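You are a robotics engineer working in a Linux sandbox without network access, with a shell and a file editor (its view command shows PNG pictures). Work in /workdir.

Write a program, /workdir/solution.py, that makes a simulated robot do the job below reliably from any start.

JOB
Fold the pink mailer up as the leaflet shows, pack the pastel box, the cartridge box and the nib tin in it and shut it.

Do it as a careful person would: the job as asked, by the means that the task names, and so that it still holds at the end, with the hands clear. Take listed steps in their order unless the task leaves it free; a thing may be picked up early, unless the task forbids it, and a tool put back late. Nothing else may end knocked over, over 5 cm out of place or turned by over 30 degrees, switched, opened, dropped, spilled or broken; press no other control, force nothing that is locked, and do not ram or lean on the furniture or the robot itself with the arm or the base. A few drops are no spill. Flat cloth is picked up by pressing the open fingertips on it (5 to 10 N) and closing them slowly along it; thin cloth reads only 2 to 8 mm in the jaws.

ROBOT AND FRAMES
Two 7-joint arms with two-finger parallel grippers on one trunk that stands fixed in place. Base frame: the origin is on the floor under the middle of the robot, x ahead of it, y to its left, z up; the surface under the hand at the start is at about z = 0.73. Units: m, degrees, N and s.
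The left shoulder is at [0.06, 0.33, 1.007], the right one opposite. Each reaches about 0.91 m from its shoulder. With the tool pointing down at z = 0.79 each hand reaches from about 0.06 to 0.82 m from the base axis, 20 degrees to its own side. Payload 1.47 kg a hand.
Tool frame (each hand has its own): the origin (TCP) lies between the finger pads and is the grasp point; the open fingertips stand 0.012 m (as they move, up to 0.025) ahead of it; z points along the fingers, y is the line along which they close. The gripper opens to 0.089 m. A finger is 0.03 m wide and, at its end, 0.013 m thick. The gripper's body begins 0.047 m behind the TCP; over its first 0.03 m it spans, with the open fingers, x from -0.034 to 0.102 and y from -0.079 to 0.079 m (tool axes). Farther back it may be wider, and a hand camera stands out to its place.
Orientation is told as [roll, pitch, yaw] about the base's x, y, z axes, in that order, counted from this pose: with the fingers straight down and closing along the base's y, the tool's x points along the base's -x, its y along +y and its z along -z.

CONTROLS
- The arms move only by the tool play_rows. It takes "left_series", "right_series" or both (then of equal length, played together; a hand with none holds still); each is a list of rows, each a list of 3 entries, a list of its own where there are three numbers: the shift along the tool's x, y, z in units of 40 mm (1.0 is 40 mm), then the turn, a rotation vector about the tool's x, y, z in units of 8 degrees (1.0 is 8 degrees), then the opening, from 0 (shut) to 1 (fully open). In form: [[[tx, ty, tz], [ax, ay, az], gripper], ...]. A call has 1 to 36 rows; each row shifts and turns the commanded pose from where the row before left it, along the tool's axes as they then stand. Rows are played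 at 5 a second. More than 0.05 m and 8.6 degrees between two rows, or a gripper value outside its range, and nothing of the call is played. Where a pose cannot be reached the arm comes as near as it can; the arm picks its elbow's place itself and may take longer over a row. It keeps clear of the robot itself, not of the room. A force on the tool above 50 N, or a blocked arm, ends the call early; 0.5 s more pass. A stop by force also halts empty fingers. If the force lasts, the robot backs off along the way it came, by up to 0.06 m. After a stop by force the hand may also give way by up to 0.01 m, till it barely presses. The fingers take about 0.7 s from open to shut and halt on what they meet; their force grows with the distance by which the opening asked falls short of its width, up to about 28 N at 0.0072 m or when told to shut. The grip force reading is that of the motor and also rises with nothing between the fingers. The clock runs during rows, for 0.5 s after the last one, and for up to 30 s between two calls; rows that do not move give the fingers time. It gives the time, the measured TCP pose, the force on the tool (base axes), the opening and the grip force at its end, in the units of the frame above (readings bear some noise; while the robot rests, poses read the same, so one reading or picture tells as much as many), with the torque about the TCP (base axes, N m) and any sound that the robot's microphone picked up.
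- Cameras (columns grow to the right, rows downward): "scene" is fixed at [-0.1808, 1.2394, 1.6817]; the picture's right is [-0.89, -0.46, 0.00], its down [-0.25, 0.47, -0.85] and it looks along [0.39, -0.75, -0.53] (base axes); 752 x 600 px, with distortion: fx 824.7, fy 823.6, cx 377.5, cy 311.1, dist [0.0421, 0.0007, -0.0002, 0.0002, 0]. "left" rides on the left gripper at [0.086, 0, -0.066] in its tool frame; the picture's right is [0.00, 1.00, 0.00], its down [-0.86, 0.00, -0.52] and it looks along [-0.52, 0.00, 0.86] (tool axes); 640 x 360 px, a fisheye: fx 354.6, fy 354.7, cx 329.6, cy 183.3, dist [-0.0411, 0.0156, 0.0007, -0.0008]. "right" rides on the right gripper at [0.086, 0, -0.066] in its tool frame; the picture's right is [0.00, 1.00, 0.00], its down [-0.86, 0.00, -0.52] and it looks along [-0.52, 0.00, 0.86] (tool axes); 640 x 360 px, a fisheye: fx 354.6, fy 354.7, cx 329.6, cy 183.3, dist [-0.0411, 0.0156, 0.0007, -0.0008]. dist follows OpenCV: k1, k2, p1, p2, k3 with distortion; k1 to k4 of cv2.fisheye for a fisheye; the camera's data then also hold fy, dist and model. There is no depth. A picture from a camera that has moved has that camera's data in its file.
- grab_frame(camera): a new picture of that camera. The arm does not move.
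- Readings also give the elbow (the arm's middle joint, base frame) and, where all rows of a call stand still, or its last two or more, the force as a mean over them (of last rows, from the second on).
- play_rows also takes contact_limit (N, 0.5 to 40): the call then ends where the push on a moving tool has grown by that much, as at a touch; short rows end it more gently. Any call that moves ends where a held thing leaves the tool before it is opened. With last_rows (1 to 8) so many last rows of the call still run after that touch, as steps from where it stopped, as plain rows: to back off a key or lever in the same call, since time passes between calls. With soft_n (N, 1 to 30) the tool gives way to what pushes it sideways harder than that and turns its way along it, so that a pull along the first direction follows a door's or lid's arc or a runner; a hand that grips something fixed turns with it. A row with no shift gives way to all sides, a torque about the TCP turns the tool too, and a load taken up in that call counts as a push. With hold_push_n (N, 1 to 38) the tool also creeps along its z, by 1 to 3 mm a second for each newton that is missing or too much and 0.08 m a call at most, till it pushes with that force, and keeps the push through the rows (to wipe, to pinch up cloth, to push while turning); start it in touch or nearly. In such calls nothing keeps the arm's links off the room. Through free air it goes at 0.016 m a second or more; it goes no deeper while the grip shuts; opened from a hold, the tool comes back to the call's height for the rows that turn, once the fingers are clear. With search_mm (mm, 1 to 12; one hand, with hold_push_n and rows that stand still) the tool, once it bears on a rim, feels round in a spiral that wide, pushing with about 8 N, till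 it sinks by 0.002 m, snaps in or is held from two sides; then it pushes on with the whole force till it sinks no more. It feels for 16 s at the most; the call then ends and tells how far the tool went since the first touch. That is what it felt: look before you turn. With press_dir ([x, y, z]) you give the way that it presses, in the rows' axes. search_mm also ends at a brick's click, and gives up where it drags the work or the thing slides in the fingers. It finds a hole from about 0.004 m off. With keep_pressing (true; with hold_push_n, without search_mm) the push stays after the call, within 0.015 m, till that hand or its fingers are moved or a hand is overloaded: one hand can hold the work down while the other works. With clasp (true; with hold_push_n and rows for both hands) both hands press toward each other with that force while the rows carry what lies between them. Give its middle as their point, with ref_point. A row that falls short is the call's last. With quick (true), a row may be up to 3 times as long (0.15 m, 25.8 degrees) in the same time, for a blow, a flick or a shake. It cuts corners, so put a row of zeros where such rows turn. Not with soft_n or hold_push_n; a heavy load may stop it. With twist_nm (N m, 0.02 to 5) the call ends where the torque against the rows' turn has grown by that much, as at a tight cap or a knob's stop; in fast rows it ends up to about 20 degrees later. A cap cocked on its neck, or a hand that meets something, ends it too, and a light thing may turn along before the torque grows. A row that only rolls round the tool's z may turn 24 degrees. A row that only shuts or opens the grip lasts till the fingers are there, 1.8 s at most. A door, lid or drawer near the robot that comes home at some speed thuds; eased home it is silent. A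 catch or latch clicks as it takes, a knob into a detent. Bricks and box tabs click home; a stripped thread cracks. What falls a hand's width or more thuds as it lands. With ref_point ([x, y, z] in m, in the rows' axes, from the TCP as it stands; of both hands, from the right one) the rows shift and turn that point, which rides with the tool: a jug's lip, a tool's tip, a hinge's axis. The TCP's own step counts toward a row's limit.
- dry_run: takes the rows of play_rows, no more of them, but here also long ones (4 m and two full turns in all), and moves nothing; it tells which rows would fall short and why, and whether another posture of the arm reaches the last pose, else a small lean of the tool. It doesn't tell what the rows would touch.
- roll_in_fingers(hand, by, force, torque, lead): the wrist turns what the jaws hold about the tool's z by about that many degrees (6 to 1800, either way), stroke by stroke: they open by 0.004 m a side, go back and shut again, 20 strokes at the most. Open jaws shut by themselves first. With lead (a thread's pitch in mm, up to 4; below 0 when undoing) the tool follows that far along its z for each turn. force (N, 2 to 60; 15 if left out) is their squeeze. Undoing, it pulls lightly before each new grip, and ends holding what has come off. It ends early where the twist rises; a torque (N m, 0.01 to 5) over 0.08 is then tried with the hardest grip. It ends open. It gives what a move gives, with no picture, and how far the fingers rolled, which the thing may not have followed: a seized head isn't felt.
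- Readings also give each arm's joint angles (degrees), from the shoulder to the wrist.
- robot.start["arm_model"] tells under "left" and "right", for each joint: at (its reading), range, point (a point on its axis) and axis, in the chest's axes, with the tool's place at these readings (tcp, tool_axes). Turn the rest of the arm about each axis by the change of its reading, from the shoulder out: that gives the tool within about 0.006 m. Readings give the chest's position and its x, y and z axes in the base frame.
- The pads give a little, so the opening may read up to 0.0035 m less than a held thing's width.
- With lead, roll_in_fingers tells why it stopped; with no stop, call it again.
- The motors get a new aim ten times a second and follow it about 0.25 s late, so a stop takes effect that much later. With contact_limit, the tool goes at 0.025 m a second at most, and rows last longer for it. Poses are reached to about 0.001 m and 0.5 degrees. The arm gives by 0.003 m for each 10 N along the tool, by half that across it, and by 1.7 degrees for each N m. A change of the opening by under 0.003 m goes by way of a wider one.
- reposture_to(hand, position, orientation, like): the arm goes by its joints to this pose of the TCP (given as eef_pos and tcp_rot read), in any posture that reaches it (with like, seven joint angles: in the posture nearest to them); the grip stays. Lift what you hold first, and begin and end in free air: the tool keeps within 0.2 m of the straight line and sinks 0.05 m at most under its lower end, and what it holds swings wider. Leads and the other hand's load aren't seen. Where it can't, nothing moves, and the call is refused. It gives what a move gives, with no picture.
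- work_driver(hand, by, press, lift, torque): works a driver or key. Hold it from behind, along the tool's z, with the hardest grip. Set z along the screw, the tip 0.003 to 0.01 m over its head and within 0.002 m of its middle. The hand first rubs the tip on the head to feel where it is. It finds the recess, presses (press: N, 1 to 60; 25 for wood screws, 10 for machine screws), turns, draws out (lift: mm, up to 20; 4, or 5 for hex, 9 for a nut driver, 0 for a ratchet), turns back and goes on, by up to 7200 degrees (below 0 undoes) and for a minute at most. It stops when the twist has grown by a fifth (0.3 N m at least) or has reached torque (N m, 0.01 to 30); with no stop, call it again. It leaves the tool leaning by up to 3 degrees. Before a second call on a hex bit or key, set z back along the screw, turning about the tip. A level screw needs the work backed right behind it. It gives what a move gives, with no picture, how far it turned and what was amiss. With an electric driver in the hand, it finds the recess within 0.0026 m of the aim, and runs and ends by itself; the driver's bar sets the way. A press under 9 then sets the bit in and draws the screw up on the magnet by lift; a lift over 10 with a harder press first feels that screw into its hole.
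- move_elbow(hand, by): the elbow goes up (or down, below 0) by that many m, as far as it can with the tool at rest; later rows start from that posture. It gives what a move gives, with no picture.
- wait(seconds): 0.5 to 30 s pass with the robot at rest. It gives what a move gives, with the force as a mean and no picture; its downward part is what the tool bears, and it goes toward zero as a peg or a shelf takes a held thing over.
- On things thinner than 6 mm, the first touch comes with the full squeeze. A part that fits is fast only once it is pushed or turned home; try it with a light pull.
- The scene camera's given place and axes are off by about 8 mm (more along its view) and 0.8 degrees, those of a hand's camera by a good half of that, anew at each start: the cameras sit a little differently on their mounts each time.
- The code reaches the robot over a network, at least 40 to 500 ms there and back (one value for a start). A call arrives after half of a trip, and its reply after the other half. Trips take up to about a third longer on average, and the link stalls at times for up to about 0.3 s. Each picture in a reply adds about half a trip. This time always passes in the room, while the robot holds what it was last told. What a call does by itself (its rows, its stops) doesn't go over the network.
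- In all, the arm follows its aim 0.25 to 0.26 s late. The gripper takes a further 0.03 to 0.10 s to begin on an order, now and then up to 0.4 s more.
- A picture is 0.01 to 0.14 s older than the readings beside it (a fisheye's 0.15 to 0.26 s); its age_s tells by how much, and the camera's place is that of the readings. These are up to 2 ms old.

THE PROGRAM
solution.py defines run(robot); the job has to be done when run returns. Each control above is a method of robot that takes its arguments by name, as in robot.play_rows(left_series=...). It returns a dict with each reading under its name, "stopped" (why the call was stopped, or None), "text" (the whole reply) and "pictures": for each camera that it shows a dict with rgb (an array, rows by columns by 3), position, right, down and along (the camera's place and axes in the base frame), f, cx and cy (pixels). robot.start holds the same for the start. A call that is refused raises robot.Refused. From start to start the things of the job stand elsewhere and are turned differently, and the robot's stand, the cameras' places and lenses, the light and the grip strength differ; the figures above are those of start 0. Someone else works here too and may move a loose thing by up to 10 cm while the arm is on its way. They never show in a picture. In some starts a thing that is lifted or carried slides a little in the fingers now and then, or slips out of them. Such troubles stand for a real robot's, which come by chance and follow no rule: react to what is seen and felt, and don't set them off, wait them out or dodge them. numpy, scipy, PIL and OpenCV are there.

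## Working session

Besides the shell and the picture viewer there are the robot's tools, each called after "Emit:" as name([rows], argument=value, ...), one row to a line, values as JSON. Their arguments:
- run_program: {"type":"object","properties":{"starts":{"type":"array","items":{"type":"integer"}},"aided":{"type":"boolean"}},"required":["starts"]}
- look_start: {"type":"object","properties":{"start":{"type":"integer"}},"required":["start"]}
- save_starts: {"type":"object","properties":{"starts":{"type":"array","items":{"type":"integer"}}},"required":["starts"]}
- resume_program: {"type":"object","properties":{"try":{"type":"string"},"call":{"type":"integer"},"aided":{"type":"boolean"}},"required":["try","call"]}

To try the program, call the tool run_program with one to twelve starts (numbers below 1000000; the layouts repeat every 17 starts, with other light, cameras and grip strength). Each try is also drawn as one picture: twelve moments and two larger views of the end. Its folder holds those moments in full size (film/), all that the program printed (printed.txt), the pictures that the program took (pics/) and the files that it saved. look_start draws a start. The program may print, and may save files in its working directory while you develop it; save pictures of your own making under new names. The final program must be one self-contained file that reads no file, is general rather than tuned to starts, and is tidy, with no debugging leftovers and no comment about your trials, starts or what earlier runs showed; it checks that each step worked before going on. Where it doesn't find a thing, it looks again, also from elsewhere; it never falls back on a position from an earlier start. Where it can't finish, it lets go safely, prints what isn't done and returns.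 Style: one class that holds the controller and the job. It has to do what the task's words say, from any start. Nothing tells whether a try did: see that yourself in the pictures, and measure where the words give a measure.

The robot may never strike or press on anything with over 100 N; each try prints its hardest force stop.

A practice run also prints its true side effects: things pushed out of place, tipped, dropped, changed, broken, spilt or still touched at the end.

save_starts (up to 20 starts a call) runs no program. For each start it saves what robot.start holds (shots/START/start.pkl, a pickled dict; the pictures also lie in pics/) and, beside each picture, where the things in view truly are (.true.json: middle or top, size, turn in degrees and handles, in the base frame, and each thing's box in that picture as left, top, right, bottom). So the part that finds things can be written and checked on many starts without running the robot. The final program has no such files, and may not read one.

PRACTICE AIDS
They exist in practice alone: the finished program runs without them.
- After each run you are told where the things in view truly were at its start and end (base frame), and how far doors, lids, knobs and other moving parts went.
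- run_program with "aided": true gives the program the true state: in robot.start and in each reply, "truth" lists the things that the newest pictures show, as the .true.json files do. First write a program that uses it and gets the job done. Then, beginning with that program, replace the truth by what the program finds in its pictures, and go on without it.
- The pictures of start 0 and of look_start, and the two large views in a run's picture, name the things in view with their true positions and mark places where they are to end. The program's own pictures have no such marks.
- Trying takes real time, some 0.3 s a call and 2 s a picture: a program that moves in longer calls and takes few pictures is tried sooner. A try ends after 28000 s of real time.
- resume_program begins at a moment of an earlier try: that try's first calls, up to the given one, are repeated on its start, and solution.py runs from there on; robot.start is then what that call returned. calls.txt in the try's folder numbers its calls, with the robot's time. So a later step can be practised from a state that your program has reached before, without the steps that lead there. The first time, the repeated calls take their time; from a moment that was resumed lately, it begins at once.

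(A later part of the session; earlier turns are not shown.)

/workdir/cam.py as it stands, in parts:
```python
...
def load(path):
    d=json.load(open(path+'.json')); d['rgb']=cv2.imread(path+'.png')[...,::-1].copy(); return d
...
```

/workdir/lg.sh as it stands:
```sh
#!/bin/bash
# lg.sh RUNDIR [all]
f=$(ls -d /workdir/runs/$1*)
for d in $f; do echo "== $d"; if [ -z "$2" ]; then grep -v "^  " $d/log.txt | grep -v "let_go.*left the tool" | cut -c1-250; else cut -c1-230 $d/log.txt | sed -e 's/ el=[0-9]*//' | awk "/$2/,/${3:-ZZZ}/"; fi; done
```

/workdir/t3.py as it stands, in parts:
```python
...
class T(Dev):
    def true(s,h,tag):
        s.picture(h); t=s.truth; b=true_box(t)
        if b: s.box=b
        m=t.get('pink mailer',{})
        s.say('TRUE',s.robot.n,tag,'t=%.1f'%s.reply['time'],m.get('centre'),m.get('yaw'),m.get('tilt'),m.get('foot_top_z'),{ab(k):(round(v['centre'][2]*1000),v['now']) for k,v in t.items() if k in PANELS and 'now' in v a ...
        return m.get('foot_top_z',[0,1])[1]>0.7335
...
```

```bash
cd /workdir; ./lg.sh 112_start16 | cut -c1-200 | head -70;  ./lg.sh 112_start5 | cut -c1-200 | head -70
```

```text
== /workdir/runs/112_start16
SEE 12 r calibrate:541<survey:560 [ 565.  -213.7   47.2] err [-0.6 -0.3 -0.2] q=0.98/0.3 
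THING 12 pastel box survey:562<prepare:1225 [330.9 118.1 135.9] 0.96 ([0.329, 0.118, 0.739], 135.0, 0)
THING 12 cartridge box survey:562<prepare:1225 [ 319.6 -175.6   38. ] 0.95 ([0.315, -0.177, 0.738], 33.0, 0)
THING 12 nib tin survey:562<prepare:1225 [510.7 168.  152.9] 0.94 ([0.509, 0.168, 0.738], 154.0, 0)
THING 15 nib tin pick:671<park:709 [506.  169.4 154.3] 0.90 ([0.509, 0.168, 0.738], 154.0, 0)
THING 23 nib tin park:712<clear_site:702 [537.5 258.1  89.8] 0.90 ([0.538, 0.254, 0.738], 90.0, 0)
THING 25 pastel box pick:671<park:709 [326.3 119.2 135. ] 0.97 ([0.329, 0.118, 0.739], 135.0, 0)
THING 33 pastel box park:712<clear_site:702 [533.9 351.   90.2] 0.96 ([0.534, 0.347, 0.739], 90.0, 0)
THING 35 cartridge box pick:671<park:709 [ 314.5 -178.9   33.3] 0.95 ([0.315, -0.177, 0.738], 33.0, 0)
THING 43 cartridge box park:712<clear_site:702 [629.7 222.   89.9] 0.97 ([0.63, 0.22, 0.738], -90.0, 0)
!  46 right push_blank:835<place_blank:759 stopped in row 7 (right hand): the force on the tool passed its limit at 50 N (the readings are from after the stop); the commanded pose is now the measured 
!  48 right push_blank:838<place_blank:759 stopped in row 26 (right hand): the force on the tool passed its limit at 50 N (the readings are from after the stop); the commanded pose is now the measured
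PUSH ('right', 81, np.float64(182.0)) [433.  -79.8  -3.3]
SEE 52 r track_blank:767<place_blank:760 [ 530.6 -232.5   40.9] err [ 0.8  0.2 -0.1] q=0.99/0.3 
!  56 right press:402<push_blank:836 stopped in row 3 (right hand): the force on the tool passed its limit at 50 N (the readings are from after the stop); the commanded pose is now the measured one
PUSH ('right', 19, np.float64(154.0)) [468.9 -90.2 -45.1]
SEE 61 r track_blank:767<place_blank:760 [ 538.9 -240.    44.5] err [ 0.1 -0.1  0.1] q=0.99/0.3 
!  66 right push_blank:838<place_blank:759 stopped in row 10 (right hand): the force on the tool passed its limit at 50 N (the readings are from after the stop); the commanded pose is now the measured
!  67 right push_blank:840<place_blank:759 stopped in row 10 (right hand): the force on the tool passed its limit at 50 N (the readings are from after the stop); the commanded pose is now the measured
PUSH ('right', 21, np.float64(154.0)) [ 489.  -104.6  -27.5]
SEE 69 r track_blank:767<place_blank:760 [495.6 -87.   14.3] err [ 0.2  0.8 -0.6] q=0.99/0.2 
!  73 right push_blank:838<place_blank:759 stopped in row 24 (right hand): the force on the tool passed its limit at 50 N (the readings are from after the stop); the commanded pose is now the measured
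PUSH ('right', 72, np.float64(154.0)) [ 361.3 -146.3  -93.7]
SEE 78 r track_blank:767<place_blank:760 [ 453.9 -242.2  -78.4] err [ -38.1   54.8 -111.6] q=0.24/0.8 
SEE 90 r calibrate:541<track_blank:769 [ 514.2 -272.5   32.7] err [-0.8 -0.  -0.4] q=0.99/0.3 
PUSH ('right', 81, np.float64(182.0)) [ 420.  -109.8  -17.8]
SEE 100 r track_blank:767<place_blank:760 [ 454.3 -116.6    4.5] err [ 0.4  0.7 -0.4] q=0.99/0.2 
!  102 right push_blank:835<place_blank:759 stopped in row 7 (right hand): the force on the tool passed its limit at 50 N (the readings are from after the stop); the commanded pose is now the measured
!  103 right press:402<push_blank:836 stopped in row 4 (right hand): the force on the tool passed its limit at 50 N (the readings are from after the stop); the commanded pose is now the measured one
PUSH ('right', 21, np.float64(62.0)) [452.4 -55.2 -24.5]
SEE 107 r track_blank:767<place_blank:760 [ 455.4 -112.6    5.9] err [-0.2  0.5 -0.2] q=0.99/0.2 
!  112 right push_blank:838<place_blank:759 stopped in row 14 (right hand): the force on the tool passed its limit at 50 N (the readings are from after the stop); the commanded pose is now the measure
PUSH ('right', 14, np.float64(82.0)) [ 382.9 -173.1  -38.5]
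SEE 115 r track_blank:767<place_blank:760 [ 455.5 -155.2   11.1] err [ 0.4  0.7 -0. ] q=0.99/0.2 
!  119 right push_blank:838<place_blank:759 stopped in row 4 (right hand): the force on the tool passed its limit at 50 N (the readings are from after the stop); the commanded pose is now the measured
!  120 right push_blank:840<place_blank:759 stopped in row 17 (right hand): the force on the tool passed its limit at 50 N (the readings are from after the stop); the commanded pose is now the measure
PUSH ('right', 19, np.float64(82.0)) [434.5 -69.3 -34.7]
SEE 122 r track_blank:767<place_blank:760 [ 454.4 -128.     4.5] err [-0.7  0.2 -0.2] q=1.00/0.2 
!  125 right push_blank:838<place_blank:759 stopped in row 31 (right hand): the force on the tool passed its limit at 50 N (the readings are from after the stop); the commanded pose is now the measure
PUSH ('right', 14, np.float64(82.0)) [ 380.5 -186.7  -39.8]
SEE 128 r track_blank:767<place_blank:760 [ 453.8 -182.4   10.3] err [-0.2  0.1 -0.1] q=0.99/0.2 
PUSH ('right', 81, np.float64(154.0)) [421.5 -25.1 -32.4]
SEE 139 l track_blank:767<place_blank:760 [475.8 -47.6 -10.5] err [ 0.7 -1.  -0.2] q=0.99/0.2 
!  143 right push_blank:838<place_blank:759 stopped in row 30 (right hand): the force on the tool passed its limit at 50 N (the readings are from after the stop); the commanded pose is now the measure
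!  144 right push_blank:840<place_blank:759 stopped in row 16 (right hand): the force on the tool passed its limit at 50 N (the readings are from after the stop); the commanded pose is now the measure
PUSH ('right', 14, np.float64(104.0)) [363.3 -83.  -66.8]
SEE 146 r track_blank:767<place_blank:760 [ 448.5  -33.5 -135.2] err [ -19.8   43.5 -129.4] q=0.26/0.7 
SEE 158 r calibrate:541<track_blank:769 [461.7 -80.8  -6.3] err [ 0.7 -0.3 -0.2] q=0.99/0.3 
PUSH ('right', 12, np.float64(128.0)) [ 314.7 -107.1  -70.7]
SEE 166 r track_blank:767<place_blank:760 [ 401.1  -87.9 -110.5] err [ -36.3   50.1 -110.5] q=0.30/0.6 
SEE 178 r calibrate:541<track_blank:769 [ 435.2 -139.9   -0.6] err [ 0.2  0.2 -0.4] q=0.99/0.3 
PUSH ('right', 81, np.float64(104.0)) [420.7 -31.  -29.5]
SEE 188 l track_blank:767<place_blank:760 [454.3 -41.3 -15. ] err [ 1.2 -0.3 -0.1] q=0.99/0.2 
!  195 right push_blank:838<place_blank:759 stopped in row 32 (right hand): the force on the tool passed its limit at 50 N (the readings are from after the stop); the commanded pose is now the measure
!  196 right push_blank:840<place_blank:759 stopped in row 24 (right hand): the force on the tool passed its limit at 50 N (the readings are from after the stop); the commanded pose is now the measure
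PUSH ('right', 14, np.float64(128.0)) [313.  -57.4 -84.3]
SEE 198 r track_blank:767<place_blank:760 [ 425.4  -30.1 -139.9] err [ -19.2   43.  -129.7] q=0.26/0.7 
SEE 210 r calibrate:541<track_blank:769 [434.1 -77.4 -10.9] err [ 0.7 -0.  -0.2] q=0.99/0.3 
!  215 right push_blank:838<place_blank:759 stopped in row 6 (right hand): the force on the tool passed its limit at 50 N (the readings are from after the stop); the commanded pose is now the measured
!  216 right push_blank:840<place_blank:759 stopped in row 7 (right hand): the force on the tool passed its limit at 50 N (the readings are from after the stop); the commanded pose is now the measured
PUSH ('right', 14, np.float64(128.0)) [ 294.4 -103.6  -80.2]
SEE 218 r track_blank:767<place_blank:760 [ 397.6  -74.6 -135.3] err [ -19.8   42.8 -129.5] q=0.26/0.7 
SEE 230 r calibrate:541<track_blank:769 [ 410.5 -121.4   -6.4] err [ 0.3 -0.1 -0.3] q=1.00/0.3 rfe=/-2
PUSH ('left', 57, np.float64(82.0)) [ 443.2 -156.3  -46.5]
SEE 239 r track_blank:767<place_blank:760 [ 485.2 -183.4  -27.7] err [ 0.4 -0.4 -0.2] q=1.00/0.2 
PUSH ('right', 32, np.float64(82.0)) [ 418.2 -107.2  -51.7]
SEE 251 r track_blank:767<place_blank:760 [ 480.4 -192.8  -27.3] err [ 0.1 -0.6 -0.1] q=0.99/0.2 
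PUSH ('right', 28, np.float64(182.0)) [395.9 -27.3 -32.8]
SEE 265 l track_blank:767<place_blank:760 [ 475.8 -200.6  -27.6] err [ 0.3 -0.4 -0.5] q=0.99/0.3 
== /workdir/runs/112_start5
SEE 12 r calibrate:541<survey:560 [ 654.7 -178.6 -120.3] err [-0.5  0.7 -0. ] q=0.99/0.4 
THING 12 pastel box survey:562<prepare:1225 [518.4  42.  145.6] 0.92 ([0.519, 0.044, 0.739], 146.0, 0)
THING 12 cartridge box survey:562<prepare:1225 [691.6 157.5  72.3] 0.97 ([0.692, 0.157, 0.738], 72.0, 0)
THING 12 nib tin survey:562<prepare:1225 [610.8  35.6  85.6] 0.88 ([0.61, 0.038, 0.738], 89.0, 0)
THING 15 cartridge box pick:671<park:709 [693.1 157.8  72.2] 0.97 ([0.692, 0.157, 0.738], 72.0, 0)
THING 23 cartridge box park:712<clear_site:702 [717.3 218.4  90.3] 0.98 ([0.718, 0.22, 0.738], -90.0, 0)
THING 25 nib tin pick:671<park:709 [611.   36.   88.8] 0.88 ([0.61, 0.038, 0.738], 89.0, 0)
THING 33 nib tin park:712<clear_site:702 [736.  305.8  88.2] 0.88 ([0.737, 0.305, 0.738], -90.0, 0)
THING 35 pastel box pick:671<park:709 [518.1  43.4 145.7] 0.96 ([0.519, 0.044, 0.739], 146.0, 0)
THING 43 pastel box park:712<clear_site:702 [735.3 400.   90.5] 0.94 ([0.737, 0.398, 0.739], 90.0, 0)
!  44 left fly:377<make_way:593 left hand out of reach, approached as far as the arm can: row 4 (row 4: the arm is stretched; short by 0.025 m and 0.0 degrees)
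PUSH ('right', 14, np.float64(82.0)) [ 648.7  -84.4 -164.7]
!  50 left fly:377<make_way:593 left hand out of reach, approached as far as the arm can: row 1 (row 1: the arm is stretched; short by 0.02 m and 0.0 degrees)
SEE 52 r track_blank:767<place_blank:760 [ 619.4  -88.3 -130.3] err [-0.8  0.2 -0.2] q=0.99/0.2 
PUSH ('left', 35, np.float64(82.0)) [ 575.8 -188.3  -96.8]
SEE 61 r track_blank:767<place_blank:760 [ 594.6 -185.5 -115.2] err [-0.7 -0.  -0.2] q=0.99/0.2 
PUSH ('right', 62, np.float64(128.0)) [525.7 -88.4 -99.6]
SEE 67 r track_blank:767<place_blank:760 [ 604.1  -18.2 -127.9] err [-0.5  0.7 -0.2] q=0.99/0.2 
PUSH ('left', 35, np.float64(128.0)) [ 570.3 -181.6  -75.5]
SEE 76 r track_blank:767<place_blank:760 [ 587.3 -116.7 -113.4] err [-0.5  0.4 -0.2] q=0.99/0.2 
PUSH ('right', 62, np.float64(154.0)) [497.7  -5.1 -94.6]
SEE 82 r track_blank:767<place_blank:760 [ 586.2   49.4 -125.9] err [-0.5  0.6 -0.2] q=0.98/0.2 
PUSH ('left', 9, np.float64(62.0)) [ 520.5    9.8 -102.8]
SEE 90 r track_blank:767<place_blank:760 [ 496.1   39.5 -116.9] err [-0.7  0.2 -0.1] q=0.98/0.3 
PUSH ('right', 58, np.float64(28.0)) [ 491.6   58.9 -106.2]
SEE 98 l track_blank:767<place_blank:760 [ 522.2   95.4 -119.9] err [-1.1  0.4  0.1] q=0.98/0.3 
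PUSH ('left', 7, np.float64(62.0)) [ 466.4   45.9 -102.3]
SEE 105 l track_blank:767<place_blank:760 [ 454.3   64.4 -111.5] err [-0.5  0.3 -0.1] q=0.96/0.3 
!  Traceback (most recent call last):
RuntimeError: no push brings the blank to the front of the table
```

```bash
cd /workdir; ls runs/119_start16 runs/119_start16/film; python3 - <<'E'
import json,glob
for s in (3,5,16,2,0,1):
    print('==',s)
    seen=set()
    for f in glob.glob(f'shots/{s}/**/*.true.json',recursive=True):
        d=json.load(open(f))
        T=d if isinstance(d,list) else d.get('things',d)
        for t in T:
            if t['name'] in seen or t['name'].startswith('pink mailer '): continue
            seen.add(t['name'])
            if s==16 or 'leaf' in t['name'] or 'mailer' in t['name']: print({k:v for k,v in t.items() if k not in('box','handles')})
E
```

```text
runs/119_start16:
calls.txt
film
film.png
log.txt
looks.pkl
pics
printed.txt
solution.py

runs/119_start16/film:
00_0s.png
01_9s.png
02_15s.png
03_21s.png
04_27s.png
05_34s.png
06_34s.png
07_43s.png
08_49s.png
09_58s.png
10_64s.png
11_70s.png
== 3
{'name': 'pink mailer', 'centre': [0.592, -0.103, 0.732], 'size': [0.176, 0.098, 0.003], 'yaw': 139.0, 'tilt': 1, 'foot_top_z': [0.73, 0.735]}
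== 5
{'name': 'pink mailer', 'centre': [0.637, -0.206, 0.733], 'size': [0.176, 0.098, 0.003], 'yaw': -112.0, 'tilt': 1, 'foot_top_z': [0.73, 0.735]}
== 16
{'name': 'pink mailer', 'centre': [0.555, -0.184, 0.733], 'size': [0.176, 0.098, 0.003], 'yaw': 45.0, 'tilt': 1, 'foot_top_z': [0.73, 0.736]}
{'name': 'pastel box', 'centre': [0.329, 0.118, 0.739], 'size': [0.078, 0.05, 0.018], 'yaw': 135.0, 'tilt': 0, 'foot_top_z': [0.73, 0.748]}
{'name': 'cartridge box', 'centre': [0.324, -0.17, 0.738], 'size': [0.058, 0.04, 0.017], 'yaw': 38.0, 'tilt': 0, 'foot_top_z': [0.73, 0.747]}
{'name': 'nib tin', 'centre': [0.509, 0.168, 0.738], 'size': [0.06, 0.036, 0.017], 'yaw': 154.0, 'tilt': 0, 'foot_top_z': [0.73, 0.747]}
{'name': 'teal art marker cap', 'centre': [0.42, 0.239, 0.74], 'size': [0.018, 0.019, 0.042], 'yaw': 82.0, 'tilt': 90, 'foot_top_z': [0.73, 0.749]}
{'name': 'yellow art marker cap', 'centre': [0.328, 0.236, 0.74], 'size': [0.018, 0.019, 0.042], 'yaw': 102.0, 'tilt': 90, 'foot_top_z': [0.73, 0.749]}
{'name': 'orange art marker cap', 'centre': [0.436, 0.291, 0.74], 'size': [0.018, 0.019, 0.042], 'yaw': 89.0, 'tilt': 90, 'foot_top_z': [0.73, 0.749]}
{'name': 'album spacer', 'centre': [0.414, -0.495, 0.747], 'size': [0.17, 0.015, 0.003], 'yaw': -90.0, 'tilt': 0, 'foot_top_z': [0.746, 0.749]}
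== 2
{'name': 'pink mailer', 'centre': [0.591, -0.082, 0.731], 'size': [0.176, 0.098, 0.003], 'yaw': 137.0, 'tilt': 0, 'foot_top_z': [0.73, 0.733]}
== 0
{'name': 'pink mailer', 'centre': [0.336, -0.126, 0.731], 'size': [0.176, 0.098, 0.003], 'yaw': -103.0, 'tilt': 0, 'foot_top_z': [0.73, 0.733]}
{'name': 'mailer leaflet', 'centre': [0.752, -0.064, 0.863], 'size': [0.42, 0.193, 0.265], 'yaw': -92.0, 'tilt': 0, 'foot_top_z': [0.73, 0.995]}
== 1
{'name': 'pink mailer', 'centre': [0.638, -0.341, 0.731], 'size': [0.176, 0.098, 0.003], 'yaw': -170.0, 'tilt': 0, 'foot_top_z': [0.73, 0.733]}
```

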